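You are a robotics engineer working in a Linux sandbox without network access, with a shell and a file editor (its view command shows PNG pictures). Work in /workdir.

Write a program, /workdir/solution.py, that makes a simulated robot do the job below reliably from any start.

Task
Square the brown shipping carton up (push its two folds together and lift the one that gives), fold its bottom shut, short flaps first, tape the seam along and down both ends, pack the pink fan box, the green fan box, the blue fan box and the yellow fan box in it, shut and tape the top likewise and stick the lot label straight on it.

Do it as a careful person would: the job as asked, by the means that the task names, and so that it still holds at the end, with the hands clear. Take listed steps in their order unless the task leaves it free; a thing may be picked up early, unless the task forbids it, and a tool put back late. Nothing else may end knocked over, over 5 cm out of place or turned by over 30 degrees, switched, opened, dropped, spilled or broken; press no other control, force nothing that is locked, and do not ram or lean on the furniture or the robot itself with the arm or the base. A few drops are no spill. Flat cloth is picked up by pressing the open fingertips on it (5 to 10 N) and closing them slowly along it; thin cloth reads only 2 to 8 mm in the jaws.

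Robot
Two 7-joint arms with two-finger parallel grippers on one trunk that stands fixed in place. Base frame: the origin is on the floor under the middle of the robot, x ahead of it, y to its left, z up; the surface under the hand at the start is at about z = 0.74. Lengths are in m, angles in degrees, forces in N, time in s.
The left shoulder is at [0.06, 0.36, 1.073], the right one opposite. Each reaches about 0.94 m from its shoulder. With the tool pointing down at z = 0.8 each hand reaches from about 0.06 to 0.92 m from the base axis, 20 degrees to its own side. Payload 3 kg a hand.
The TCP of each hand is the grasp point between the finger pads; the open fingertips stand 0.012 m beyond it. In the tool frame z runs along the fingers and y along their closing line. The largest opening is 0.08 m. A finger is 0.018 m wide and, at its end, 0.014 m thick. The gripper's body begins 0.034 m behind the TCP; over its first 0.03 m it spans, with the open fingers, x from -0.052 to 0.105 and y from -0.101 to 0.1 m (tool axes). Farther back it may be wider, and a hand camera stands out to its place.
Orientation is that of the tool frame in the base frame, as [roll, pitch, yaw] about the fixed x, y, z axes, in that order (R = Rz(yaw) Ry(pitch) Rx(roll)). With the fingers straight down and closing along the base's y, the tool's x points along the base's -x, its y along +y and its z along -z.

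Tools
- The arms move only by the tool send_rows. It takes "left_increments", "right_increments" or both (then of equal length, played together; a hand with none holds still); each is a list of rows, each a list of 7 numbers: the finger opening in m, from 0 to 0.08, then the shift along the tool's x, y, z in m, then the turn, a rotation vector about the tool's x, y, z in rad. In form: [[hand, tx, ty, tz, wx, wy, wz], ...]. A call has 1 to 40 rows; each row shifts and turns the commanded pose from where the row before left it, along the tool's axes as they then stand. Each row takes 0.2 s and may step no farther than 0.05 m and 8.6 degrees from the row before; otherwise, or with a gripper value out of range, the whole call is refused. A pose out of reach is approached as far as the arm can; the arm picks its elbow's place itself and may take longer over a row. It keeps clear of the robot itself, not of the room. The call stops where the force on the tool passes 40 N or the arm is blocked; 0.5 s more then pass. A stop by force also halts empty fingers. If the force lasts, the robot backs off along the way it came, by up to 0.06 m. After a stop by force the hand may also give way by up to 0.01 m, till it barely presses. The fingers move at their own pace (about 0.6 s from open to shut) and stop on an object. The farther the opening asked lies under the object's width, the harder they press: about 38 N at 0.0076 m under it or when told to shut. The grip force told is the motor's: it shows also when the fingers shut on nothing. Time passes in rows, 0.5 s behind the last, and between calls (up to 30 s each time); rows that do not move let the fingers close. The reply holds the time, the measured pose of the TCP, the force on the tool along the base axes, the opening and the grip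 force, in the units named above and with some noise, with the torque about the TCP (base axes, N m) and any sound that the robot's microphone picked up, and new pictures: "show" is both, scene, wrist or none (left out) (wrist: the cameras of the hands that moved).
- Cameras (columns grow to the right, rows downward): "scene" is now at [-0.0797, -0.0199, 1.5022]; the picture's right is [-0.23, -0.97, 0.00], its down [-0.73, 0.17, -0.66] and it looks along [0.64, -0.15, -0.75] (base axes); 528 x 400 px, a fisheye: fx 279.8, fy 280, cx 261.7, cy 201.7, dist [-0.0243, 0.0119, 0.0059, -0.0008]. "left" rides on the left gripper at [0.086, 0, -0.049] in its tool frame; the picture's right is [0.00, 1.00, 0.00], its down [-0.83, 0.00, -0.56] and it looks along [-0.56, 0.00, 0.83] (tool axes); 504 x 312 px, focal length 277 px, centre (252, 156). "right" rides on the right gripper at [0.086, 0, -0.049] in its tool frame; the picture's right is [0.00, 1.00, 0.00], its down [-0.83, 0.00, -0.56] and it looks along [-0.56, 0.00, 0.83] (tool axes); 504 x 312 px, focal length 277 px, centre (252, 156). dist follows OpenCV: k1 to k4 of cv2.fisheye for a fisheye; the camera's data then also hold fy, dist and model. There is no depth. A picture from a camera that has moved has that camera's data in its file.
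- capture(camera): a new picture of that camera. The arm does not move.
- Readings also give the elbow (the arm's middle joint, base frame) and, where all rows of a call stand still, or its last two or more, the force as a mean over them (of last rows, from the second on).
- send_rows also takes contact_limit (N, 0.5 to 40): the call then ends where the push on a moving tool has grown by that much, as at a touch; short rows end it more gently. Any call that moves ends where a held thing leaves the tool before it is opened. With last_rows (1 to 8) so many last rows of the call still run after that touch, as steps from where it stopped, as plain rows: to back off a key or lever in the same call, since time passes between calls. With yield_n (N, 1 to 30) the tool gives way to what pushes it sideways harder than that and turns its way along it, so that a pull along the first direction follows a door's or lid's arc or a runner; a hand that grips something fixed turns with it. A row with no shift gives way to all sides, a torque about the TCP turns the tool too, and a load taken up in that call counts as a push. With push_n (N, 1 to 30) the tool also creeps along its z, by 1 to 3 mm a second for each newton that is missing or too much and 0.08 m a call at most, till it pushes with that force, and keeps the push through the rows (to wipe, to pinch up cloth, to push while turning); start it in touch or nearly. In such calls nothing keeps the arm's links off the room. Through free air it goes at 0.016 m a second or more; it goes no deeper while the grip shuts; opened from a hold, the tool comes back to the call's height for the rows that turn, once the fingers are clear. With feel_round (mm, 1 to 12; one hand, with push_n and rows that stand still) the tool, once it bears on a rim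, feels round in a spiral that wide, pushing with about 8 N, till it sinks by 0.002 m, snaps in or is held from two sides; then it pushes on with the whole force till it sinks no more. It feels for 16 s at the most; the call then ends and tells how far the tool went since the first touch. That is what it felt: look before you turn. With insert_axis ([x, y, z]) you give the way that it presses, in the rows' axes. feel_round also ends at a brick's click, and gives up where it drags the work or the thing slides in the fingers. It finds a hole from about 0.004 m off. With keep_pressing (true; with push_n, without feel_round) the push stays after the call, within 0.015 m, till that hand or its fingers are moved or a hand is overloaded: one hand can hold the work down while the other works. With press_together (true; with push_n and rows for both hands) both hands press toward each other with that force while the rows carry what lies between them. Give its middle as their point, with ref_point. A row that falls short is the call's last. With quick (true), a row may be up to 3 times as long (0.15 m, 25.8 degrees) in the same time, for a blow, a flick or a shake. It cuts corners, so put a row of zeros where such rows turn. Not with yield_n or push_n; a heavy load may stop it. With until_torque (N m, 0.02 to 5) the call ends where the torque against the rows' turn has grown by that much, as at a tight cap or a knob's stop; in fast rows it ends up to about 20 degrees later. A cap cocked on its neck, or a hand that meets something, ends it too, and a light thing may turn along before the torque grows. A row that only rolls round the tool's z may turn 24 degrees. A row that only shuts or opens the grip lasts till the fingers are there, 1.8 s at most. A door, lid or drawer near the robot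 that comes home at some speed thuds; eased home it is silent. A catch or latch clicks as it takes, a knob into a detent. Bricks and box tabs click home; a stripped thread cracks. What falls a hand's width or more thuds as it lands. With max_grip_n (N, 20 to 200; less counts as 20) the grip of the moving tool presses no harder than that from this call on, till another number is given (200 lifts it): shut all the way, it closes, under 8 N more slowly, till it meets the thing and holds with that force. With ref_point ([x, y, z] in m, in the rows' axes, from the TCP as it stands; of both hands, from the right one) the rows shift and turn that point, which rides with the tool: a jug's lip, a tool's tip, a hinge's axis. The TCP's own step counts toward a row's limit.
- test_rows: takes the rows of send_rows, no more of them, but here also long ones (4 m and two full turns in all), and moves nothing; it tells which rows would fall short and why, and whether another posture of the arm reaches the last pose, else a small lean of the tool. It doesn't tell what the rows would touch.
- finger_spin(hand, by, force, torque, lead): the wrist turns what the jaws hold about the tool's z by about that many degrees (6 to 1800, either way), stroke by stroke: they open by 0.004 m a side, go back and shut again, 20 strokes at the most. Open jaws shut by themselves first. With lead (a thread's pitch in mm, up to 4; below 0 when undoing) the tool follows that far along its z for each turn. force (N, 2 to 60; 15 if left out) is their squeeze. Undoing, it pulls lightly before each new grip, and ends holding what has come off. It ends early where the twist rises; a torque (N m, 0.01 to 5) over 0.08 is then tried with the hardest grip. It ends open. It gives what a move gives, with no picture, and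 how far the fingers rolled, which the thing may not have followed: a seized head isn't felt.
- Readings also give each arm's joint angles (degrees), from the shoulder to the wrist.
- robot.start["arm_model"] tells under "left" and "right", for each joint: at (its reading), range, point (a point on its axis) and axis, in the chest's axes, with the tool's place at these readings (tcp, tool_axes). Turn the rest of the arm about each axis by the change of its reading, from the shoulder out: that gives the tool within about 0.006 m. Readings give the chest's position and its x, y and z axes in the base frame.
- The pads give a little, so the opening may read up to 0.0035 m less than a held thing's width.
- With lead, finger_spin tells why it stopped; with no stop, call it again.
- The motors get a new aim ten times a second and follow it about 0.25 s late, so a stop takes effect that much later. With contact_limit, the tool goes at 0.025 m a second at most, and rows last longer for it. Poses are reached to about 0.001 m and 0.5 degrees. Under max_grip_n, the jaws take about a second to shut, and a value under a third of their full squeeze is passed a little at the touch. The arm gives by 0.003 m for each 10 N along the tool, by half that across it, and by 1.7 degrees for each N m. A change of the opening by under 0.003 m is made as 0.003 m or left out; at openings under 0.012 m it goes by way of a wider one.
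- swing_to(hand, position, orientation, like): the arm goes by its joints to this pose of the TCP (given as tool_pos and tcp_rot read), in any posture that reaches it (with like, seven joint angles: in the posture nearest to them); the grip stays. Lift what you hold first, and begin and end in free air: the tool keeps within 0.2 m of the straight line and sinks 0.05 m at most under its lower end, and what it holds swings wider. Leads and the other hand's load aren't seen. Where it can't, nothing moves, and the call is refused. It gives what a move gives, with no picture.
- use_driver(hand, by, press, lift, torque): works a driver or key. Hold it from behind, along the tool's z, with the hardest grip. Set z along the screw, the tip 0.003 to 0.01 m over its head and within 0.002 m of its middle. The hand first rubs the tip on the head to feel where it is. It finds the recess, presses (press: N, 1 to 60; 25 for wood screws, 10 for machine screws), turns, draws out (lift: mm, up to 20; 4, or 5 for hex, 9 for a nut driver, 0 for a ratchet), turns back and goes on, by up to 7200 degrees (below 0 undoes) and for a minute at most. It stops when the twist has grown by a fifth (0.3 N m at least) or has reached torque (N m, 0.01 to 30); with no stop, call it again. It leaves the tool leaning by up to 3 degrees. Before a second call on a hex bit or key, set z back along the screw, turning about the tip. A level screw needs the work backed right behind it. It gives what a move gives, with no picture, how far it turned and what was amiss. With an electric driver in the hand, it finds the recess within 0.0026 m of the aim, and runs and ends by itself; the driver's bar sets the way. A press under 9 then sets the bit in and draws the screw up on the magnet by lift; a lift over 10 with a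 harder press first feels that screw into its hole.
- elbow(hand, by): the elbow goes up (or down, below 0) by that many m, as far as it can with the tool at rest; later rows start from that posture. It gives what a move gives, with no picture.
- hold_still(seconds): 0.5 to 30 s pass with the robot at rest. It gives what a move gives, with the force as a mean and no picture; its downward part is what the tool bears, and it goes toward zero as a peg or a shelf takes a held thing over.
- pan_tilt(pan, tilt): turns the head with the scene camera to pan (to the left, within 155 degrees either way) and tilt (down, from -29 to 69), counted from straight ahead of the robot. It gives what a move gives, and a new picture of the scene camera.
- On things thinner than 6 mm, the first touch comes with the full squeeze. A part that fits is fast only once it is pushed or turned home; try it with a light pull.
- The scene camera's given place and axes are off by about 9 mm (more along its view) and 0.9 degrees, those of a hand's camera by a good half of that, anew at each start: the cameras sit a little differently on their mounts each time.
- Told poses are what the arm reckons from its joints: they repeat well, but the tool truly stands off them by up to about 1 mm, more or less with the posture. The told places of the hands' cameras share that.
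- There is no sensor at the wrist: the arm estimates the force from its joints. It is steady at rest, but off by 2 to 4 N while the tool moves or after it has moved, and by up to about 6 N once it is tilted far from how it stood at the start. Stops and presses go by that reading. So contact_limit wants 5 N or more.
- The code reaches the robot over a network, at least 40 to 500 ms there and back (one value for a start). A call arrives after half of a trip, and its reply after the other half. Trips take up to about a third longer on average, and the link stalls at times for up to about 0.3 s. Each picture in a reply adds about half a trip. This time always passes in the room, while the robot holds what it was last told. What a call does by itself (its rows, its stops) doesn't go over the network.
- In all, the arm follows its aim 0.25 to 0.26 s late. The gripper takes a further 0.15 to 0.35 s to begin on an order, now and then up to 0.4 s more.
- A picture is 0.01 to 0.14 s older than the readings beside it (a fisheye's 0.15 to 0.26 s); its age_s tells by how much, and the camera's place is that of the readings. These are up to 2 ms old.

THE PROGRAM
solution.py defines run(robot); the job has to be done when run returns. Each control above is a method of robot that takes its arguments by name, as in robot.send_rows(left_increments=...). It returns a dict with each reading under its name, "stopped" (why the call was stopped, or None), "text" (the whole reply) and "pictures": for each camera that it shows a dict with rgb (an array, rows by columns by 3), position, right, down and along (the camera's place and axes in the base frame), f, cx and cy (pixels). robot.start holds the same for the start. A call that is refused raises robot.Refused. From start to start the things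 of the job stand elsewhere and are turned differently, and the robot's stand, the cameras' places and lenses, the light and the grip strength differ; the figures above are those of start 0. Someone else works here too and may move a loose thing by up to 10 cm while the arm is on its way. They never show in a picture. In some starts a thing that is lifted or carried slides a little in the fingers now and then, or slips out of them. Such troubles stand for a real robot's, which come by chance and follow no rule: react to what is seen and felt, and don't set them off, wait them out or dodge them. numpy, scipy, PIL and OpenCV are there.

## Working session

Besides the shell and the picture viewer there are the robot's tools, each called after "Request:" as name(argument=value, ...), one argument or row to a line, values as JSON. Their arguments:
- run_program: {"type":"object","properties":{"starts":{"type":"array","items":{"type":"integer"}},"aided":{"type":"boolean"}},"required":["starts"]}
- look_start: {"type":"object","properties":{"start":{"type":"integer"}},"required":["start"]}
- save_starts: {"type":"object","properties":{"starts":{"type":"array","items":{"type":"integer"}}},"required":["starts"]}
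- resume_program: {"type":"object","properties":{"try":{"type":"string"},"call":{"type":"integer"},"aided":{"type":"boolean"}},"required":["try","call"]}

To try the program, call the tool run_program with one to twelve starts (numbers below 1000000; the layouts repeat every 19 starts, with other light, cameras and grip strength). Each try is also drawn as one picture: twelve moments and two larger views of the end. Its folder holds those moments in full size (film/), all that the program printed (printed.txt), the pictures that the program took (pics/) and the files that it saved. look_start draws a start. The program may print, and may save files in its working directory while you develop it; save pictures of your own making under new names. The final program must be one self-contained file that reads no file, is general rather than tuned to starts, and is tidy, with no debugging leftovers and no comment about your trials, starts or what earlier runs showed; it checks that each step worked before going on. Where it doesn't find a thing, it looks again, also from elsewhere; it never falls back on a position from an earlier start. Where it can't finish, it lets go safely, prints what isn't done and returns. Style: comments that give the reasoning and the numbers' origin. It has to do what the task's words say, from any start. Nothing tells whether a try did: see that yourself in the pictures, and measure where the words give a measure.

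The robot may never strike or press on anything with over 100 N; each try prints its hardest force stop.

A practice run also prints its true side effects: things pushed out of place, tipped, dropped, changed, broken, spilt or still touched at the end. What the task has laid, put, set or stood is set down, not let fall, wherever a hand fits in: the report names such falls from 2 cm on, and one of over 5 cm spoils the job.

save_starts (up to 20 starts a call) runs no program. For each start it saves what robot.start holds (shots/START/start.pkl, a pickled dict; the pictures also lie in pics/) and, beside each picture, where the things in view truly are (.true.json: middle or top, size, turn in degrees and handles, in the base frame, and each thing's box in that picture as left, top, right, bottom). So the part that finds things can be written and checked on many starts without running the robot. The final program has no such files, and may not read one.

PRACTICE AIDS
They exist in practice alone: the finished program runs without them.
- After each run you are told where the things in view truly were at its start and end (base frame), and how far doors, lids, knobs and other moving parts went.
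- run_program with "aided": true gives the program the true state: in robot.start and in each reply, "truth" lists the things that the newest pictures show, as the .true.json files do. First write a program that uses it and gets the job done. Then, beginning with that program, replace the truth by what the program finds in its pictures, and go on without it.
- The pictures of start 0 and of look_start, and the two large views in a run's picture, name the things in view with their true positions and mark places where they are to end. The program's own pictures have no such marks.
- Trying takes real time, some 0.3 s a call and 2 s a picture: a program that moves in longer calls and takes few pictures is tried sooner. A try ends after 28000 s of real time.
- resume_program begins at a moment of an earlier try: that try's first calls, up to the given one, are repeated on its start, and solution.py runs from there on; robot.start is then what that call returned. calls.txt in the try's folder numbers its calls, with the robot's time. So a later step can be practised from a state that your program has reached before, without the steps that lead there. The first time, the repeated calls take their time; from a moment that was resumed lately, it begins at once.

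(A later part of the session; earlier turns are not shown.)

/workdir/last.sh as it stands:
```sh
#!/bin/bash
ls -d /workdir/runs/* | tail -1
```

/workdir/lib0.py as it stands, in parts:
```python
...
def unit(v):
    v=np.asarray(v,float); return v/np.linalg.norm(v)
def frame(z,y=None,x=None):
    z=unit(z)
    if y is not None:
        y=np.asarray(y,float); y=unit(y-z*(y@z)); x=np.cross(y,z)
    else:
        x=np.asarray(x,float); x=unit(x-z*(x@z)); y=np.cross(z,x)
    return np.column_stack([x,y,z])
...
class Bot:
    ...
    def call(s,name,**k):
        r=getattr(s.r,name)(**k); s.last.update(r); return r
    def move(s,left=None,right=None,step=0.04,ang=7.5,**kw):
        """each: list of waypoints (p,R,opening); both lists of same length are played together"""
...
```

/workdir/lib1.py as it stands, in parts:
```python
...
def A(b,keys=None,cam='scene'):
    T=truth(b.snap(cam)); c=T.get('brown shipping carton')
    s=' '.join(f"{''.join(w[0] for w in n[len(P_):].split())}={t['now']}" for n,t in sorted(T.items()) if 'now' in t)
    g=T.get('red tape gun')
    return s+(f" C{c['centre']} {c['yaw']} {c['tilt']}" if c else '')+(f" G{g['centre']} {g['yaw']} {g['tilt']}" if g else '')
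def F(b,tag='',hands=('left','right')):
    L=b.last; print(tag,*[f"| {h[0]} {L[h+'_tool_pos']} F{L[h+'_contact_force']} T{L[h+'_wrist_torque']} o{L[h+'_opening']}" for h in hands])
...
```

Request:
resume_program(
  try="021_start4",
  call=50,
  aided=true,
)

```text
start 4: the program ran to its end; ended at 189 s after 26 calls; force stops 0; side effects: pk carton front bottom is still touched; picture: runs/022_start4/film.png
truly, at the start (base frame, m): brown shipping carton middle [0.545, -0.085, 0.742], turned -90.0 degrees; pink fan box middle [0.51, 0.115, 0.759], turned 0.0 degrees; brown shipping carton inside top [0.5, -0.085, 0.828], turned -90.0 degrees; green fan box middle [0.643, 0.307, 0.759], turned 76.0 degrees; blue fan box middle [0.512, 0.334, 0.759], turned 163.0 degrees; yellow fan box middle [0.744, 0.33, 0.759], turned -110.0 degrees; lot label middle [0.695, 0.13, 0.815], turned -90.0 degrees; brown shipping carton left wall middle [0.545, -0.05, 0.749], turned to 2.0 degrees (shut 90.0, open 0.0); brown shipping carton left bottom flap middle [0.455, -0.05, 0.749], turned to 0.0 degrees (shut 90.0, open 0.0); brown shipping carton front bottom flap middle [0.451, -0.085, 0.742], turned to 0.0 degrees (shut 90.0, open 0.0); brown shipping carton left top flap middle [0.635, -0.05, 0.749], turned to 0.0 degrees (shut 90.0, open 0.0); brown shipping carton back wall middle [0.545, -0.255, 0.752], turned to 178.0 degrees (shut 90.0, open 0.0); brown shipping carton front top flap middle [0.639, -0.085, 0.742], turned to 0.0 degrees (shut 90.0, open 0.0); brown shipping carton back bottom flap middle [0.451, -0.255, 0.752], turned to 0.0 degrees (shut 90.0, open 0.0); brown shipping carton back top flap middle [0.639, -0.255, 0.752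], turned to 0.0 degrees (shut 90.0, open 0.0); label feeder middle [0.721, 0.13, 0.777], turned -90.0 degrees
truly, at the end (base frame, m): brown shipping carton middle [0.473, -0.163, 0.897], turned -93.0 degrees; pink fan box middle [0.509, 0.121, 0.759], turned 3.0 degrees; green fan box middle [0.643, 0.307, 0.759], turned 76.0 degrees; blue fan box middle [0.512, 0.334, 0.759], turned 163.0 degrees; yellow fan box middle [0.744, 0.33, 0.759], turned -110.0 degrees; lot label middle [0.695, 0.13, 0.815], turned -90.0 degrees; brown shipping carton right bottom flap middle [0.56, -0.248, 0.936], turned to 94.0 degrees (shut 90.0, open 0.0); brown shipping carton left bottom flap middle [0.565, -0.091, 0.935], turned to 94.3 degrees (shut 90.0, open 0.0); brown shipping carton left wall middle [0.566, -0.048, 0.891], turned to 88.3 degrees (shut 90.0, open 0.0); brown shipping carton right wall middle [0.554, -0.291, 0.892], turned to 88.3 degrees (shut 90.0, open 0.0); brown shipping carton back bottom flap middle [0.652, -0.176, 0.98], turned to -0.5 degrees (shut 90.0, open 0.0); brown shipping carton front bottom flap middle [0.477, -0.163, 0.99], turned to -2.8 degrees (shut 90.0, open 0.0); brown shipping carton back wall middle [0.646, -0.176, 0.887], turned to 91.7 degrees (shut 90.0, open 0.0); brown shipping carton left top flap middle [0.56, -0.048, 0.802], turned to 0.0 degrees (shut 90.0, open 0.0); brown shipping carton right top flap middle [0.549, -0.291, 0.802], turned to 0.0 degrees (shut 90.0, open 0.0); brown shipping carton back top flap middle [0.64, -0.176, 0.793], turned to 1.0 degrees (shut 90.0, open 0.0)
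truly, parts that move: brown shipping carton left wall turns from 90 (shut) to 0 (open) degrees: 2 at the start, 2 to 90.9 on the way, 88.3 at the end; brown shipping carton left bottom flap turns from 90 (shut) to 0 (open) degrees: 0 at the start, 0 to 161.9 on the way, 94.3 at the end; brown shipping carton front bottom flap turns from 90 (shut) to 0 (open) degrees: 0 at the start, -2.8 to 0.1 on the way, -2.8 at the end; brown shipping carton left top flap turns from 90 (shut) to 0 (open) degrees: 0 at the start, 0 to 0 on the way, 0 at the end; brown shipping carton back wall turns from 90 (shut) to 0 (open) degrees: 178 at the start, 89.1 to 178 on the way, 91.7 at the end; brown shipping carton front top flap turns from 90 (shut) to 0 (open) degrees: 0 at the start, 0 to 0.8 on the way, 0.6 at the end; brown shipping carton back bottom flap turns from 90 (shut) to 0 (open) degrees: 0 at the start, -0.5 to 0 on the way, -0.5 at the end; brown shipping carton back top flap turns from 90 (shut) to 0 (open) degrees: 0 at the start, -0.2 to 1.3 on the way, 1 at the end
 | l [0.5673, -0.0484, 0.9058] F[0.1, 2.2, 2.1] T[-0.47, 0.11, -0.07] o0.0801 | r [0.5662, -0.277, 0.9059] F[0.1, -0.7, 2.9] T[0.27, -0.23, 0.11] o0.0801
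held 30 bbf=0.0 btf=0.1 bw=89.2 fbf=0.1 lbf=123.5 ltf=0.0 lw=90.8 rbf=123.6 rtf=-0.0 rw=90.8 C[0.454, -0.164, 0.876] -90.0 90
rel bbf=0.0 btf=0.1 bw=89.3 fbf=0.1 lbf=74.6 ltf=0.0 lw=90.7 rbf=74.7 rtf=-0.0 rw=90.7 C[0.453, -0.163, 0.876] -90.0 90
again bbf=0.0 btf=0.4 bw=89.7 fbf=0.1 lbf=74.7 ltf=0.0 lw=90.3 rbf=75.0 rtf=-0.0 rw=90.3 C[0.454, -0.163, 0.876] -90.0 90
again bbf=0.0 btf=0.5 bw=89.9 fbf=0.1 lbf=74.7 ltf=0.0 lw=90.1 rbf=75.1 rtf=-0.0 rw=90.1 C[0.454, -0.163, 0.876] -91.0 90
again bbf=0.0 btf=0.7 bw=90.1 fbf=0.1 lbf=74.7 ltf=0.0 lw=89.9 rbf=75.1 rtf=-0.0 rw=89.9 C[0.454, -0.162, 0.876] -91.0 90
 | l [0.5678, -0.037, 0.9023] F[-1.1, 0.5, 3.0] T[-0.4, -0.22, 0.08] o0.0801 | r [0.5661, -0.2904, 0.9011] F[1.1, 1.6, 3.2] T[0.26, 0.07, 0.04] o0.0801
0.05 -0.033 bbf=0.0 btf=0.6 bw=90.2 fbf=0.1 lbf=135.3 ltf=0.0 lw=89.8 rbf=136.9 rtf=-0.0 rw=89.8 C[0.454, -0.162, 0.876] -91.0 90
rel bbf=0.0 btf=0.6 bw=90.4 fbf=0.1 lbf=78.5 ltf=0.0 lw=89.6 rbf=79.1 rtf=-0.0 rw=89.6 C[0.454, -0.162, 0.876] -91.0 90
 | l [0.5679, -0.029, 0.8999] F[-2.6, 1.7, 1.6] T[-0.62, -0.22, 0.08] o0.0801 | r [0.5656, -0.299, 0.898] F[1.6, 1.5, 3.2] T[0.16, 0.23, 0.04] o0.0801
0.042 -0.036 bbf=0.0 btf=0.9 bw=90.7 fbf=0.1 lbf=144.7 ltf=0.0 lw=89.3 rbf=146.7 rtf=-0.0 rw=89.3 C[0.453, -0.162, 0.876] -90.0 90
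rel bbf=0.0 btf=0.9 bw=90.8 fbf=0.1 lbf=83.3 ltf=0.0 lw=89.2 rbf=84.2 rtf=-0.0 rw=89.2 C[0.454, -0.162, 0.876] -90.0 90
 | l [0.5679, -0.023, 0.8977] F[-1.7, -0.2, 3.2] T[-0.33, -0.03, -0.11] o0.0801 | r [0.566, -0.3044, 0.8958] F[-0.2, 1.7, 2.1] T[0.26, 0.15, -0.18] o0.0801
0.036 -0.038 bbf=0.0 btf=1.2 bw=90.9 fbf=0.1 lbf=153.5 ltf=0.0 lw=89.1 rbf=153.8 rtf=-0.0 rw=89.1 C[0.454, -0.162, 0.876] -90.0 90
rel bbf=0.0 btf=1.3 bw=91.3 fbf=0.1 lbf=88.6 ltf=0.0 lw=88.7 rbf=89.1 rtf=0.0 rw=88.7 C[0.455, -0.162, 0.876] -90.0 90
 | l [0.568, -0.017, 0.897] F[-0.8, -0.7, 3.1] T[-0.37, -0.07, -0.1] o0.0801 | r [0.5655, -0.3103, 0.8962] F[0.4, 2.7, 2.4] T[0.34, 0.07, 0.05] o0.0801
0.03 -0.038 bbf=0.0 btf=1.3 bw=91.3 fbf=0.1 lbf=161.9 ltf=0.0 lw=88.7 rbf=159.9 rtf=0.0 rw=88.7 C[0.455, -0.162, 0.876] -90.0 90
rel bbf=-0.5 btf=1.0 bw=91.7 fbf=-2.8 lbf=94.3 ltf=0.0 lw=88.3 rbf=94.0 rtf=0.0 rw=88.3 C[0.473, -0.163, 0.897] -93.0 93
```

```bash
cd /workdir; cat $(./last.sh)/printed.txt | cut -c1-220
```

```text
 | l [0.5673, -0.0484, 0.9058] F[0.1, 2.2, 2.1] T[-0.47, 0.11, -0.07] o0.0801 | r [0.5662, -0.277, 0.9059] F[0.1, -0.7, 2.9] T[0.27, -0.23, 0.11] o0.0801
held 30 bbf=0.0 btf=0.1 bw=89.2 fbf=0.1 lbf=123.5 ltf=0.0 lw=90.8 rbf=123.6 rtf=-0.0 rw=90.8 C[0.454, -0.164, 0.876] -90.0 90
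rel bbf=0.0 btf=0.1 bw=89.3 fbf=0.1 lbf=74.6 ltf=0.0 lw=90.7 rbf=74.7 rtf=-0.0 rw=90.7 C[0.453, -0.163, 0.876] -90.0 90
again bbf=0.0 btf=0.4 bw=89.7 fbf=0.1 lbf=74.7 ltf=0.0 lw=90.3 rbf=75.0 rtf=-0.0 rw=90.3 C[0.454, -0.163, 0.876] -90.0 90
again bbf=0.0 btf=0.5 bw=89.9 fbf=0.1 lbf=74.7 ltf=0.0 lw=90.1 rbf=75.1 rtf=-0.0 rw=90.1 C[0.454, -0.163, 0.876] -91.0 90
again bbf=0.0 btf=0.7 bw=90.1 fbf=0.1 lbf=74.7 ltf=0.0 lw=89.9 rbf=75.1 rtf=-0.0 rw=89.9 C[0.454, -0.162, 0.876] -91.0 90
 | l [0.5678, -0.037, 0.9023] F[-1.1, 0.5, 3.0] T[-0.4, -0.22, 0.08] o0.0801 | r [0.5661, -0.2904, 0.9011] F[1.1, 1.6, 3.2] T[0.26, 0.07, 0.04] o0.0801
0.05 -0.033 bbf=0.0 btf=0.6 bw=90.2 fbf=0.1 lbf=135.3 ltf=0.0 lw=89.8 rbf=136.9 rtf=-0.0 rw=89.8 C[0.454, -0.162, 0.876] -91.0 90
rel bbf=0.0 btf=0.6 bw=90.4 fbf=0.1 lbf=78.5 ltf=0.0 lw=89.6 rbf=79.1 rtf=-0.0 rw=89.6 C[0.454, -0.162, 0.876] -91.0 90
 | l [0.5679, -0.029, 0.8999] F[-2.6, 1.7, 1.6] T[-0.62, -0.22, 0.08] o0.0801 | r [0.5656, -0.299, 0.898] F[1.6, 1.5, 3.2] T[0.16, 0.23, 0.04] o0.0801
0.042 -0.036 bbf=0.0 btf=0.9 bw=90.7 fbf=0.1 lbf=144.7 ltf=0.0 lw=89.3 rbf=146.7 rtf=-0.0 rw=89.3 C[0.453, -0.162, 0.876] -90.0 90
rel bbf=0.0 btf=0.9 bw=90.8 fbf=0.1 lbf=83.3 ltf=0.0 lw=89.2 rbf=84.2 rtf=-0.0 rw=89.2 C[0.454, -0.162, 0.876] -90.0 90
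 | l [0.5679, -0.023, 0.8977] F[-1.7, -0.2, 3.2] T[-0.33, -0.03, -0.11] o0.0801 | r [0.566, -0.3044, 0.8958] F[-0.2, 1.7, 2.1] T[0.26, 0.15, -0.18] o0.0801
0.036 -0.038 bbf=0.0 btf=1.2 bw=90.9 fbf=0.1 lbf=153.5 ltf=0.0 lw=89.1 rbf=153.8 rtf=-0.0 rw=89.1 C[0.454, -0.162, 0.876] -90.0 90
rel bbf=0.0 btf=1.3 bw=91.3 fbf=0.1 lbf=88.6 ltf=0.0 lw=88.7 rbf=89.1 rtf=0.0 rw=88.7 C[0.455, -0.162, 0.876] -90.0 90
 | l [0.568, -0.017, 0.897] F[-0.8, -0.7, 3.1] T[-0.37, -0.07, -0.1] o0.0801 | r [0.5655, -0.3103, 0.8962] F[0.4, 2.7, 2.4] T[0.34, 0.07, 0.05] o0.0801
0.03 -0.038 bbf=0.0 btf=1.3 bw=91.3 fbf=0.1 lbf=161.9 ltf=0.0 lw=88.7 rbf=159.9 rtf=0.0 rw=88.7 C[0.455, -0.162, 0.876] -90.0 90
rel bbf=-0.5 btf=1.0 bw=91.7 fbf=-2.8 lbf=94.3 ltf=0.0 lw=88.3 rbf=94.0 rtf=0.0 rw=88.3 C[0.473, -0.163, 0.897] -93.0 93
```

```bash
cd /workdir; cat > e5.py <<'EOF'
def run(robot):
    b=Bot(robot)
    C=np.array([0.540,-0.163,0]); e=unit([0.002,0.244,0]); rim=0.923
    f=np.cross(e,Z); R=frame(-Z,y=e)
    def at(s,lat,h): return (np.array([*C[:2],rim+h+0.012])+s*e*(0.122-lat+0.054)+f*0.027,R,0.08)
    def both(L,**k): return b.move(left=[at(1,*a) for a in L],right=[at(-1,*a) for a in L],**k)
    both([(0.057,-0.033)],step=0.01); print(A(b))
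    for T in (5,10,15,30,30):
        b.call('hold_still',seconds=T)
        both([(0.06,0.04)],step=0.02); print('rel',T,A(b)); both([(0.06,0.0),(0.057,-0.033)],step=0.02)
    both([(0.06,0.0),(0.06,0.06),(0.03,0.14)]); print(A(b))
    rim=0.927
    def at(s,a,r=0.062,off=0.0):
        t=np.radians(a); o=np.array([*C[:2],rim])+s*f*0.087
        R=frame(-Z*math.cos(.44)-s*f*math.sin(.44),x=s*f)
        tip=o+(-s*f*np.sin(t)+Z*np.cos(t))*r+(s*f*np.cos(t)+Z*np.sin(t))*(0.002+off)
        return (tip-R@np.array([-0.009 if a<65 else 0.009,0,0.012]),R,0.06)
    def both(L,**k): return b.move(left=[at(-1,*a) for a in L],right=[at(1,*a) for a in L],**k)
    up=lambda w,d:(w[0]+d,w[1],w[2])
    b.move(left=up(at(-1,0,off=0.02),Z*0.1),right=up(at(1,0,off=0.02),Z*0.1))
    both([(0,0.062,0.02)])
    for a in (8,12,16,20,25):
        both([(a,)],step=0.004); F(b,a); print(A(b))
EOF
cat lib0.py lib1.py e5.py > solution.py
```

```text
(no output)
```

Request:
resume_program(
  try="021_start4",
  call=50,
  aided=true,
)

```text
start 4: the program ran to its end; ended at 247 s after 36 calls; force stops 0; side effects: pk carton back bottom is still touched; pk carton front bottom is still touched; picture: runs/023_start4/film.png
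truly, at the start (base frame, m): brown shipping carton middle [0.545, -0.085, 0.742], turned -90.0 degrees; pink fan box middle [0.51, 0.115, 0.759], turned 0.0 degrees; brown shipping carton inside top [0.5, -0.085, 0.828], turned -90.0 degrees; green fan box middle [0.643, 0.307, 0.759], turned 76.0 degrees; blue fan box middle [0.512, 0.334, 0.759], turned 163.0 degrees; yellow fan box middle [0.744, 0.33, 0.759], turned -110.0 degrees; lot label middle [0.695, 0.13, 0.815], turned -90.0 degrees; brown shipping carton left wall middle [0.545, -0.05, 0.749], turned to 2.0 degrees (shut 90.0, open 0.0); brown shipping carton left bottom flap middle [0.455, -0.05, 0.749], turned to 0.0 degrees (shut 90.0, open 0.0); brown shipping carton front bottom flap middle [0.451, -0.085, 0.742], turned to 0.0 degrees (shut 90.0, open 0.0); brown shipping carton left top flap middle [0.635, -0.05, 0.749], turned to 0.0 degrees (shut 90.0, open 0.0); brown shipping carton back wall middle [0.545, -0.255, 0.752], turned to 178.0 degrees (shut 90.0, open 0.0); brown shipping carton front top flap middle [0.639, -0.085, 0.742], turned to 0.0 degrees (shut 90.0, open 0.0); brown shipping carton back bottom flap middle [0.451, -0.255, 0.752], turned to 0.0 degrees (shut 90.0, open 0.0); brown shipping carton back top flap middle [0.639, -0.255, 0.752], turned to 0.0 degrees (shut 90.0, open 0.0); label feeder middle [0.721, 0.13, 0.777], turned -90.0 degrees
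truly, at the end (base frame, m): brown shipping carton middle [0.453, -0.162, 0.876], turned -91.0 degrees; pink fan box middle [0.509, 0.121, 0.759], turned 3.0 degrees; green fan box middle [0.643, 0.307, 0.759], turned 76.0 degrees; blue fan box middle [0.512, 0.334, 0.759], turned 163.0 degrees; yellow fan box middle [0.744, 0.33, 0.759], turned -110.0 degrees; lot label middle [0.695, 0.13, 0.815], turned -90.0 degrees; brown shipping carton front bottom flap middle [0.464, -0.162, 0.969], turned to 15.3 degrees (shut 90.0, open 0.0); brown shipping carton back bottom flap middle [0.615, -0.164, 0.969], turned to 15.3 degrees (shut 90.0, open 0.0); brown shipping carton back wall middle [0.626, -0.164, 0.876], turned to 90.1 degrees (shut 90.0, open 0.0); brown shipping carton left bottom flap middle [0.541, -0.084, 0.931], turned to 80.2 degrees (shut 90.0, open 0.0); brown shipping carton left wall middle [0.541, -0.041, 0.876], turned to 89.9 degrees (shut 90.0, open 0.0); brown shipping carton front top flap middle [0.454, -0.162, 0.783], turned to 2.1 degrees (shut 90.0, open 0.0); brown shipping carton back top flap middle [0.627, -0.164, 0.783], turned to -0.4 degrees (shut 90.0, open 0.0); brown shipping carton right top flap middle [0.538, -0.285, 0.787], turned to -0.0 degrees (shut 90.0, open 0.0); brown shipping carton left top flap middle [0.541, -0.041, 0.787], turned to 0.0 degrees (shut 90.0, open 0.0); leaflet middle [0.939, -0.2, 0.873], turned -90.0 degrees
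truly, parts that move: brown shipping carton left wall turns from 90 (shut) to 0 (open) degrees: 2 at the start, 2 to 90.9 on the way, 89.9 at the end; brown shipping carton left bottom flap turns from 90 (shut) to 0 (open) degrees: 0 at the start, 0 to 130 on the way, 80.2 at the end; brown shipping carton front bottom flap turns from 90 (shut) to 0 (open) degrees: 0 at the start, 0 to 15.3 on the way, 15.3 at the end; brown shipping carton left top flap turns from 90 (shut) to 0 (open) degrees: 0 at the start, 0 to 0 on the way, 0 at the end; brown shipping carton back wall turns from 90 (shut) to 0 (open) degrees: 178 at the start, 89.1 to 178 on the way, 90.1 at the end; brown shipping carton front top flap turns from 90 (shut) to 0 (open) degrees: 0 at the start, 0 to 2.1 on the way, 2.1 at the end; brown shipping carton back bottom flap turns from 90 (shut) to 0 (open) degrees: 0 at the start, 0 to 15.3 on the way, 15.3 at the end; brown shipping carton back top flap turns from 90 (shut) to 0 (open) degrees: 0 at the start, -0.4 to 0.3 on the way, -0.4 at the end
bbf=0.0 btf=0.0 bw=89.1 fbf=0.1 lbf=129.1 ltf=0.0 lw=90.9 rbf=131.0 rtf=-0.0 rw=90.9 C[0.454, -0.164, 0.876] -91.0 90
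rel 5 bbf=0.0 btf=0.1 bw=89.6 fbf=0.1 lbf=77.4 ltf=0.0 lw=90.4 rbf=78.5 rtf=-0.0 rw=90.4 C[0.454, -0.162, 0.876] -91.0 90
rel 10 bbf=0.0 btf=0.1 bw=90.2 fbf=0.1 lbf=78.7 ltf=0.0 lw=89.8 rbf=80.1 rtf=-0.0 rw=89.8 C[0.453, -0.162, 0.876] -91.0 90
rel 15 bbf=0.0 btf=0.1 bw=90.3 fbf=0.1 lbf=78.7 ltf=0.0 lw=89.7 rbf=80.1 rtf=-0.0 rw=89.7 C[0.453, -0.162, 0.876] -90.0 90
rel 30 bbf=0.0 btf=0.0 bw=90.3 fbf=0.1 lbf=78.8 ltf=0.0 lw=89.7 rbf=80.1 rtf=-0.0 rw=89.7 C[0.453, -0.162, 0.876] -90.0 90
rel 30 bbf=0.0 btf=0.1 bw=90.5 fbf=0.1 lbf=78.8 ltf=0.0 lw=89.5 rbf=80.1 rtf=-0.0 rw=89.5 C[0.453, -0.162, 0.876] -90.0 90
bbf=0.0 btf=-0.1 bw=90.8 fbf=0.1 lbf=78.8 ltf=0.0 lw=89.2 rbf=80.1 rtf=-0.0 rw=89.2 C[0.452, -0.162, 0.876] -90.0 90
8 | l [0.4469, -0.1622, 0.9949] F[-5.3, 2.1, -1.5] T[-0.23, -0.46, -0.03] o0.0599 | r [0.6345, -0.1641, 0.9937] F[5.0, 1.0, -0.7] T[0.0, 0.08, 0.02] o0.0599
btf=0.1 bw=90.9 fbf=7.7 ftf=1.3 lbf=78.7 lw=89.1 rbf=80.1 rtf=-0.0 rw=89.1 C[0.454, -0.16, 0.876] -90.0 90
12 | l [0.45, -0.1625, 0.9947] F[-6.5, 2.7, -1.7] T[-0.31, -0.29, -0.04] o0.0599 | r [0.6311, -0.164, 0.9939] F[6.4, -0.5, 0.1] T[0.12, 0.07, 0.0] o0.0599
btf=0.3 bw=90.5 fbf=10.4 ftf=1.3 lbf=78.8 ltf=0.0 lw=89.5 rbf=80.1 rtf=-0.0 rw=89.5 C[0.454, -0.161, 0.876] -91.0 90
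16 | l [0.4524, -0.1625, 0.994] F[-9.9, 2.9, 0.5] T[-0.29, -0.19, -0.04] o0.0599 | r [0.628, -0.1646, 0.9936] F[11.0, -0.7, 1.4] T[0.3, 0.18, -0.15] o0.0599
btf=0.2 bw=90.1 fbf=12.7 ftf=1.5 lbf=79.0 ltf=0.0 lw=89.9 rbf=80.1 rtf=-0.0 rw=89.9 C[0.454, -0.162, 0.876] -91.0 90
20 | l [0.4528, -0.1644, 0.993] F[-15.4, 2.9, 2.1] T[-0.19, -0.21, 0.08] o0.0599 | r [0.6266, -0.165, 0.9944] F[18.1, -0.8, 3.6] T[0.29, 0.23, -0.08] o0.0599
btf=-0.0 bw=90.1 fbf=13.7 ftf=1.7 lbf=79.4 ltf=0.0 lw=89.9 rbf=80.1 rtf=-0.0 rw=89.9 C[0.453, -0.162, 0.876] -91.0 90
25 | l [0.454, -0.1662, 0.9937] F[-25.5, 4.0, 4.1] T[-0.32, -0.21, 0.16] o0.0599 | r [0.6248, -0.1657, 0.9954] F[26.1, -0.2, 6.3] T[0.15, 0.09, 0.01] o0.0599
btf=-0.4 bw=90.1 fbf=15.1 ftf=2.1 lbf=80.0 ltf=0.0 lw=89.9 rbf=80.3 rtf=-0.0 rw=89.9 C[0.453, -0.162, 0.876] -91.0 90
```

```bash
cd /workdir && ls && cat lib0.py && cat lib1.py
```

```text
aik.py
e1.py
e2.py
e2_turn.py
e3.py
e4.py
e5.py
k1.py
k2.py
kin.py
last.sh
lib0.py
lib1.py
mont.py
pics
runs
shots
solution.py
start0
tile.py
v
viz.py
import numpy as np, cv2, math
from scipy.spatial.transform import Rotation as Rot, Slerp
np.set_printoptions(precision=4, suppress=True, linewidth=200)
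def unit(v):
    v=np.asarray(v,float); return v/np.linalg.norm(v)
def frame(z,y=None,x=None):
    z=unit(z)
    if y is not None:
        y=np.asarray(y,float); y=unit(y-z*(y@z)); x=np.cross(y,z)
    else:
        x=np.asarray(x,float); x=unit(x-z*(x@z)); y=np.cross(z,x)
    return np.column_stack([x,y,z])
def rot(axis,deg): return Rot.from_rotvec(unit(axis)*math.radians(deg)).as_matrix()
DOWN=frame([0,0,-1],[0,1,0])
CAMP=np.array([0.086,0,-0.049]); CAMR=np.array([[0,1,0],[-0.8275,0,-0.5615],[-0.5615,0,0.8275]]).T
def cam_pose(eye,target,up=(0,0,1)):
    a=unit(np.asarray(target,float)-eye); d=-np.asarray(up,float); d=unit(d-a*(d@a)); r=np.cross(d,a)
    R=np.column_stack([r,d,a])@CAMR.T
    R=Rot.from_matrix(R).as_matrix()
    return np.asarray(eye,float)-R@CAMP,R
class Bot:
    def __init__(s,robot):
        s.r=robot; s.last=dict(robot.start); s.cmd={}; s.open={}
        for h in('left','right'):
            s.cmd[h]=s.pose(h); s.open[h]=min(0.08,s.last[h+'_opening'])
    def pose(s,h):
        return np.array(s.last[h+'_tool_pos']),Rot.from_euler('xyz',s.last[h+'_tcp_rot'],degrees=True).as_matrix()
    def call(s,name,**k):
        r=getattr(s.r,name)(**k); s.last.update(r); return r
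    def move(s,left=None,right=None,step=0.04,ang=7.5,**kw):
        """each: list of waypoints (p,R,opening); both lists of same length are played together"""
        W={h:w for h,w in(('left',left),('right',right)) if w is not None}
        for h in W:
            if isinstance(W[h],tuple): W[h]=[W[h]]
        n=max(len(w) for w in W.values())
        cur={h:s.cmd[h] for h in W}; rows={h:[] for h in W}; op=dict(s.open)
        for i in range(n):
            seg={}; m=1
            for h,w in W.items():
                p,R,o=(list(w[min(i,len(w)-1)])+[None,None])[:3]
                p=cur[h][0] if p is None else np.asarray(p,float); R=cur[h][1] if R is None else R
                if o is not None: op[h]=o
                rv=Rot.from_matrix(cur[h][1].T@R).as_rotvec()
                seg[h]=(p,R,rv)
                m=max(m,math.ceil(np.linalg.norm(p-cur[h][0])/step-1e-6),math.ceil(np.degrees(np.linalg.norm(rv))/ang-1e-6))
            for h,(p,R,rv) in seg.items():
                p0,R0=cur[h]
                for k in range(m):
                    Rk=R0@Rot.from_rotvec(rv*k/m).as_matrix()
                    rows[h].append([float(op[h])]+[float(v) for v in Rk.T@(p-p0)/m]+[float(v) for v in rv/m])
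                cur[h]=(p,R)
        N=len(next(iter(rows.values())))
        for a in range(0,N,40):
            r=s.call('send_rows',**{h+'_increments':rows[h][a:a+40] for h in W},**kw)
            short=[k+': '+str(v) for k,v in r.items() if 'reach' in k or 'short' in k]
            if r['stopped'] or short:
                print('STOP',r['stopped'],short)
                for h in W: s.cmd[h]=s.pose(h); s.open[h]=op[h]
                return r
        for h in W: s.cmd[h]=cur[h]; s.open[h]=op[h]
        return r
    def swing(s,h,p,R,**k):
        r=s.call('swing_to',hand=h,position=[float(v) for v in p],orientation=[float(v) for v in Rot.from_matrix(R).as_euler('xyz',degrees=True)],**k)
        s.cmd[h]=s.pose(h); return r
    def snap(s,c,name=None):
        r=s.call('capture',camera=c)
        if name: cv2.imwrite(name+'.png',r['pictures'][c]['rgb'][:,:,::-1])
        return r
    def show(s,tag=''):
        L=s.last
        print(tag,'t',L['clock'],*[f"| {h[0]} {L[h+'_tool_pos']} {L[h+'_tcp_rot']} F{L[h+'_contact_force']} o{L[h+'_opening']} g{L[h+'_finger_force']}" for h in('left','right')])
def truth(r):
    t=r.get('truth')
    if isinstance(t,dict): t=t.get('things',t)
    return {x['name']:x for x in (t or [])}

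import pickle
def keep(b,h,name):
    r=b.snap(h)
    pickle.dump((r['pictures'][h]),open(name+'.pkl','wb'))
    cv2.imwrite(name+'.png',r['pictures'][h]['rgb'][:,:,::-1]); return r
def angles(r):
    T=truth(r)
    s=' '.join(f"{n.replace('brown shipping carton ','').replace(' flap','').replace(' ','_')}={t['now']}" for n,t in T.items() if 'now' in t)
    c=T.get('brown shipping carton')
    return s+(f" C{c['centre']} yaw{c['yaw']} tilt{c['tilt']}" if c else '')
Z=np.array([0,0,1.]);X=np.array([1.,0,0]);Y=np.array([0,1.,0])
P_='brown shipping carton '
def A(b,keys=None,cam='scene'):
    T=truth(b.snap(cam)); c=T.get('brown shipping carton')
    s=' '.join(f"{''.join(w[0] for w in n[len(P_):].split())}={t['now']}" for n,t in sorted(T.items()) if 'now' in t)
    g=T.get('red tape gun')
    return s+(f" C{c['centre']} {c['yaw']} {c['tilt']}" if c else '')+(f" G{g['centre']} {g['yaw']} {g['tilt']}" if g else '')
def F(b,tag='',hands=('left','right')):
    L=b.last; print(tag,*[f"| {h[0]} {L[h+'_tool_pos']} F{L[h+'_contact_force']} T{L[h+'_wrist_torque']} o{L[h+'_opening']}" for h in hands])
def short_flaps(b,C,e,rim):
    f=np.cross(e,Z); R=frame(-Z,y=e)
    def at(s,lat,h): return (np.array([*C[:2],rim+h+0.012])+s*e*(0.122-lat+0.054)+f*0.027,R,0.08)
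    def both(L,**k): return b.move(left=[at(1,*a) for a in L],right=[at(-1,*a) for a in L],**k)
    both([(-0.02,0.13),(-0.015,0.07)])
    both([(0.0,0.07),(0.025,0.063),(0.045,0.048),(0.057,0.025),(0.06,0.002)],step=0.008); F(b,'90'); print(A(b))
    both([(0.06,-0.030)],step=0.005); F(b,'125'); print(A(b))
    both([(0.06,0.01)],step=0.01); both([(0.06,0.06),(0.03,0.14)]); print(A(b))
def long_flaps(b,C,e,rim):
    f=np.cross(e,Z)
    def at(s,a,r=0.062,off=0.0):
        t=np.radians(a); o=np.array([*C[:2],rim])+s*f*0.087
        R=frame(-Z*math.cos(.44)-s*f*math.sin(.44),x=s*f)
        tip=o+(-s*f*np.sin(t)+Z*np.cos(t))*r+(s*f*np.cos(t)+Z*np.sin(t))*(0.002+off)
        return (tip-R@np.array([-0.009 if a<65 else 0.009,0,0.012]),R,0.06)
    def both(L,**k): return b.move(left=[at(-1,*a) for a in L],right=[at(1,*a) for a in L],**k)
    up=lambda w,d:(w[0]+d,w[1],w[2])
    b.move(left=up(at(-1,0,off=0.02),Z*0.1),right=up(at(1,0,off=0.02),Z*0.1))
    both([(0,0.062,0.02)])
    both([(a,) for a in range(0,61,10)]+[(66,0.047),(75,0.047),(82,0.047)],step=0.008); F(b,'82'); print(A(b))
    b.move(left=up(at(-1,82,0.047),Z*0.1-f*0.03),right=up(at(1,82,0.047),Z*0.1+f*0.03),step=0.015); print(A(b))
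```

```bash
cd /workdir && cat e1.py && cat e2_turn.py && cat e4.py && cat last.sh && cat tile.py && cat viz.py
```

```text
def run(robot):
    b=Bot(robot)
    RL=frame([0,0,-1],x=[0,1,0]); RR=frame([0,0,-1],x=[0,-1,0])
    x=0.53; yl=0.035; yr=yl-0.41
    c=np.array([-0.009,0,0.012])
    pl=np.array([x,yl-0.001,0.7415]); pr=np.array([x,yr-0.0005,0.7415])
    L=lambda d:(pl-RL@c+d,RL,0.04); Rr=lambda d:(pr-RR@c+d,RR,0.04)
    b.move(left=L([0,0.01,0.12]),right=Rr([0,-0.01,0.12]))
    b.move(left=L([0,0.008,0.01]),right=Rr([0,-0.008,0.01]),step=0.02)
    b.move(left=L([0,0.008,0]),right=Rr([0,-0.008,0]),step=0.005)
    s=0.009
    b.move(left=L(-Y*s),right=Rr(Y*s),step=0.002); b.show('push')
    c2=np.array([-0.009,0,0.0])
    for a,s,tl,ll in ((4,.009,0,0),(10,.009,0,0),(15,.006,0,0),(25,.004,0,0),(40,.003,0,0),(50,.002,10,8),(60,0.002,20,17),(72,0.002,30,24)):
        t=np.radians(a)
        sh=0.170*(1-np.cos(t))
        p=pr+np.array([0,s,0.006+0.170*np.sin(t)])
        R=rot(X,-tl)@RR; R2=rot(X,-ll)@RL
        q=pl+np.array([0,-sh-s,0.018*np.sin(np.radians(ll))])
        b.move(left=(q-R2@c,R2),right=(p-R@c2,R),step=0.004); b.show(a)
        if a>=60: print(angles(b.snap('scene')))
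    p=p-Z*0.008
    b.move(right=(p-R@c2,R),step=0.004); b.show('down')
    q=q-R2@c
    b.move(left=[(q+Y*0.03+Z*0.005,R2),(q+Y*0.08+Z*0.1,R2),(q+Y*0.3+Z*0.25,DOWN)],step=0.02); b.show('away'); r=keep(b,'scene',f'sa'); print(angles(r))
    T=truth(r); a0=T['brown shipping carton left wall']['now']
    p0,R=b.pose('right'); o=np.array([0,T['brown shipping carton']['centre'][1]-0.12,0.7435])
    def at(a,pre): 
        v=rot(X,-(a-a0))@(p0-o); u=unit(v*[0,1,1]); return o+v-u*pre
    for a in (80,90,100,110,120,130,140,150):
        b.move(right=(at(a,0.005),R),step=0.005); b.show(a)
        if a>=140 or a==100: print(angles(b.snap('scene')))
    b.move(right=[(at(a,-0.003),R) for a in (140,130,120,110,100,90)]+[(at(80,-0.04),R)],step=0.006); print(angles(b.snap('scene')))
    b.move(right=([0.5,-0.45,1.05],DOWN)); print(angles(keep(b,'scene','a')))
def hand(side,c,beta,tilt,half=0.1215,op=0.04):
    n=-side*Y; u=rot(Y,-beta)@Z
    t=math.radians(tilt)
    z=n*math.cos(t)-u*math.sin(t); R=frame(z,x=u)
    tip=np.array([0.0,0,0.012])
    return c-n*half-R@tip,R,op
def run(robot):
    b=Bot(robot)
    c=np.array([0.541,-0.163,0.86])
    def both(L,**k): return b.move(left=[hand(1,*a) for a in L],right=[hand(-1,*a) for a in L],**k)
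    both([(c+Z*0.2,0,20,0.15),(c,0,6,0.14),(c,0,6,0.127)]); b.show('near')
    h=0.1175
    both([(c,0,6,h)],step=0.003); b.show('touch')
    both([(c+Z*0.10,0,6,h)],step=0.02); b.show('up')
    both([(c+Z*0.10-X*0.03*be/90,be,6+be/15,h) for be in range(-5,-91,-5)]); b.show('turned'); print(angles(keep(b,'scene','a')))
    c2=np.array([0.571,-0.163,0.74+0.135])
    both([(c2+Z*0.01,-90,0,h)],step=0.02); b.show('low')
    both([(c2+Z*0.002,-90,0,h)],step=0.002); b.show('low')
    both([(c2,-90,0,h)],step=0.002); b.show('low')
    both([(c2,-90,0,0.135)],step=0.004); b.show('free')
    both([(c2+Z*0.1,-90,0,0.17),(c2+Z*0.25,0,60,0.2)]); b.show('free'); r=keep(b,'scene','b'); print(angles(r))
    for t in r['truth']: 
        if 'carton' in t['name']: print({k:v for k,v in t.items() if k in('name','centre','pivot','top')})
def G(b,cam='scene'):
    T=truth(b.snap(cam)); g=T.get('red tape gun'); return g and {k:v for k,v in g.items() if k not in('name','size','box')}
def run(robot):
    b=Bot(robot)
    b.move(left=[([0.57,0.08,1.0],frame([0,-1,0],x=[0.7,0,0.7])),([0.57,0.08,1.1],frame([0,-1,-0.3],x=[0,0,1])),([0.55,0.2,1.15],frame([0,-0.3,-1],x=[0,-1,0]))],
           right=[([0.57,-0.4,1.0],frame([0,1,0],x=[0.7,0,0.7])),([0.57,-0.4,1.1],frame([0,1,-0.3],x=[0,0,1])),([0.55,-0.5,1.05],DOWN,0.06)])
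    Gm=rot(Z,10); g0=np.array([0.589,-0.511,0.769])
    p,R=cam_pose(g0+[0.05,0,0.25],g0+[0.05,0,0],up=(-1,0,0))
    b.move(right=(p,R)); keep(b,'right','top')
    p,R=cam_pose(g0+[-0.08,-0.1,0.16],g0+[0.0,0,0],up=(0,0,-1))
    b.move(right=(p,R)); keep(b,'right','obl')
    R=Gm@DOWN; h=g0+Gm@[-0.055,-0.017,0]
    b.move(right=[(h+Z*0.12,R,0.05),(h,R,0.05)],step=0.025); keep(b,'right','pre')
    b.call('hold_still',seconds=1); b.show('free'); print(b.last['right_wrist_torque'])
    b.move(right=[(h,R,0.0)]*4); b.show('grip'); keep(b,'right','grip')
    b.move(right=(h+Z*0.02,R),step=0.004); b.show('up'); print(G(b))
    b.move(right=(h+Z*0.1,R),step=0.01); b.call('hold_still',seconds=2); b.show('up'); print(b.last['right_wrist_torque'],G(b)); keep(b,'right','up')
    b.call('hold_still',seconds=10); print(G(b))
#!/bin/bash
ls -d /workdir/runs/* | tail -1
import sys,cv2,numpy as np
out=sys.argv[1]; cols=int(sys.argv[2]); sc=float(sys.argv[3]); fs=sys.argv[4:]
ims=[]
for f in fs:
    flip=f.endswith('@')
    f=f.rstrip('@')
    im=cv2.imread(f)
    if flip: im=im[::-1,::-1].copy()
    im=cv2.resize(im,None,fx=sc,fy=sc,interpolation=cv2.INTER_CUBIC if sc>1 else cv2.INTER_AREA)
    cv2.putText(im,f.split('/')[-1][:-4],(3,14),0,0.5,(0,255,255),1)
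    ims.append(im)
H=max(i.shape[0] for i in ims);W=max(i.shape[1] for i in ims)
rows=-(-len(ims)//cols)
M=np.zeros((rows*H,cols*W,3),np.uint8)
for k,i in enumerate(ims): M[k//cols*H:k//cols*H+i.shape[0],k%cols*W:k%cols*W+i.shape[1]]=i
cv2.imwrite(out,M)
import numpy as np, cv2, pickle, json
def load(f):
    if f.endswith('.pkl'): return pickle.load(open(f,'rb'))
    c=json.load(open(f[:-4]+'.json'))
    for k in('position','right','down','along'): c[k]=np.array(c[k])
    c['rgb']=cv2.imread(f)[:,:,::-1].copy(); return c
def project(c,P):
    d=np.asarray(P,float)-c['position']; x=d@c['right']; y=d@c['down']; z=d@c['along']
    if c.get('model')=='fisheye':
        r=np.hypot(x,y); th=np.arctan2(r,z); k=c['dist']; t=th*(1+k[0]*th**2+k[1]*th**4+k[2]*th**6+k[3]*th**8); s=t/np.maximum(r,1e-9)
        return np.stack([c['cx']+c['f']*x*s,c['cy']+c['fy']*y*s],-1)
    z=np.maximum(z,1e-6)
    return np.stack([c['cx']+c['f']*x/z,c['cy']+c['f']*y/z],-1)
def ortho(c,o,ex,ey,xr,yr,res,grid=0.01):
    """picture of plane o+x*ex+y*ey; x to the right, y up"""
    xs=np.arange(xr[0],xr[1],res); ys=np.arange(yr[1],yr[0],-res)
    P=np.asarray(o)+xs[None,:,None]*np.asarray(ex)+ys[:,None,None]*np.asarray(ey)
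    uv=project(c,P).astype(np.float32)
    im=cv2.remap(c['rgb'],uv[...,0],uv[...,1],cv2.INTER_CUBIC)[:,:,::-1].copy()
    if grid:
        ov=im.copy()
        for k in range(int(np.ceil(xr[0]/grid)),int(xr[1]/grid)+1):
            u=int(round((k*grid-xr[0])/res)); cv2.line(ov,(u,0),(u,im.shape[0]),(0,255,255) if k%5==0 else (200,200,200),1)
            if k%5==0 or grid/res>35: cv2.putText(im,f'{k*grid*1000:.0f}',(u+2,12),0,0.4,(0,255,255),1);cv2.putText(ov,f'{k*grid*1000:.0f}',(u+2,12),0,0.4,(0,255,255),1)
        for k in range(int(np.ceil(yr[0]/grid)),int(yr[1]/grid)+1):
            v=int(round((yr[1]-k*grid)/res)); cv2.line(ov,(0,v),(im.shape[1],v),(0,255,255) if k%5==0 else (200,200,200),1)
            if k%5==0 or grid/res>35: cv2.putText(im,f'{k*grid*1000:.0f}',(2,v-2),0,0.4,(0,255,255),1);cv2.putText(ov,f'{k*grid*1000:.0f}',(2,v-2),0,0.4,(0,255,255),1)
        im=cv2.addWeighted(im,0.7,ov,0.3,0)
    return im
```

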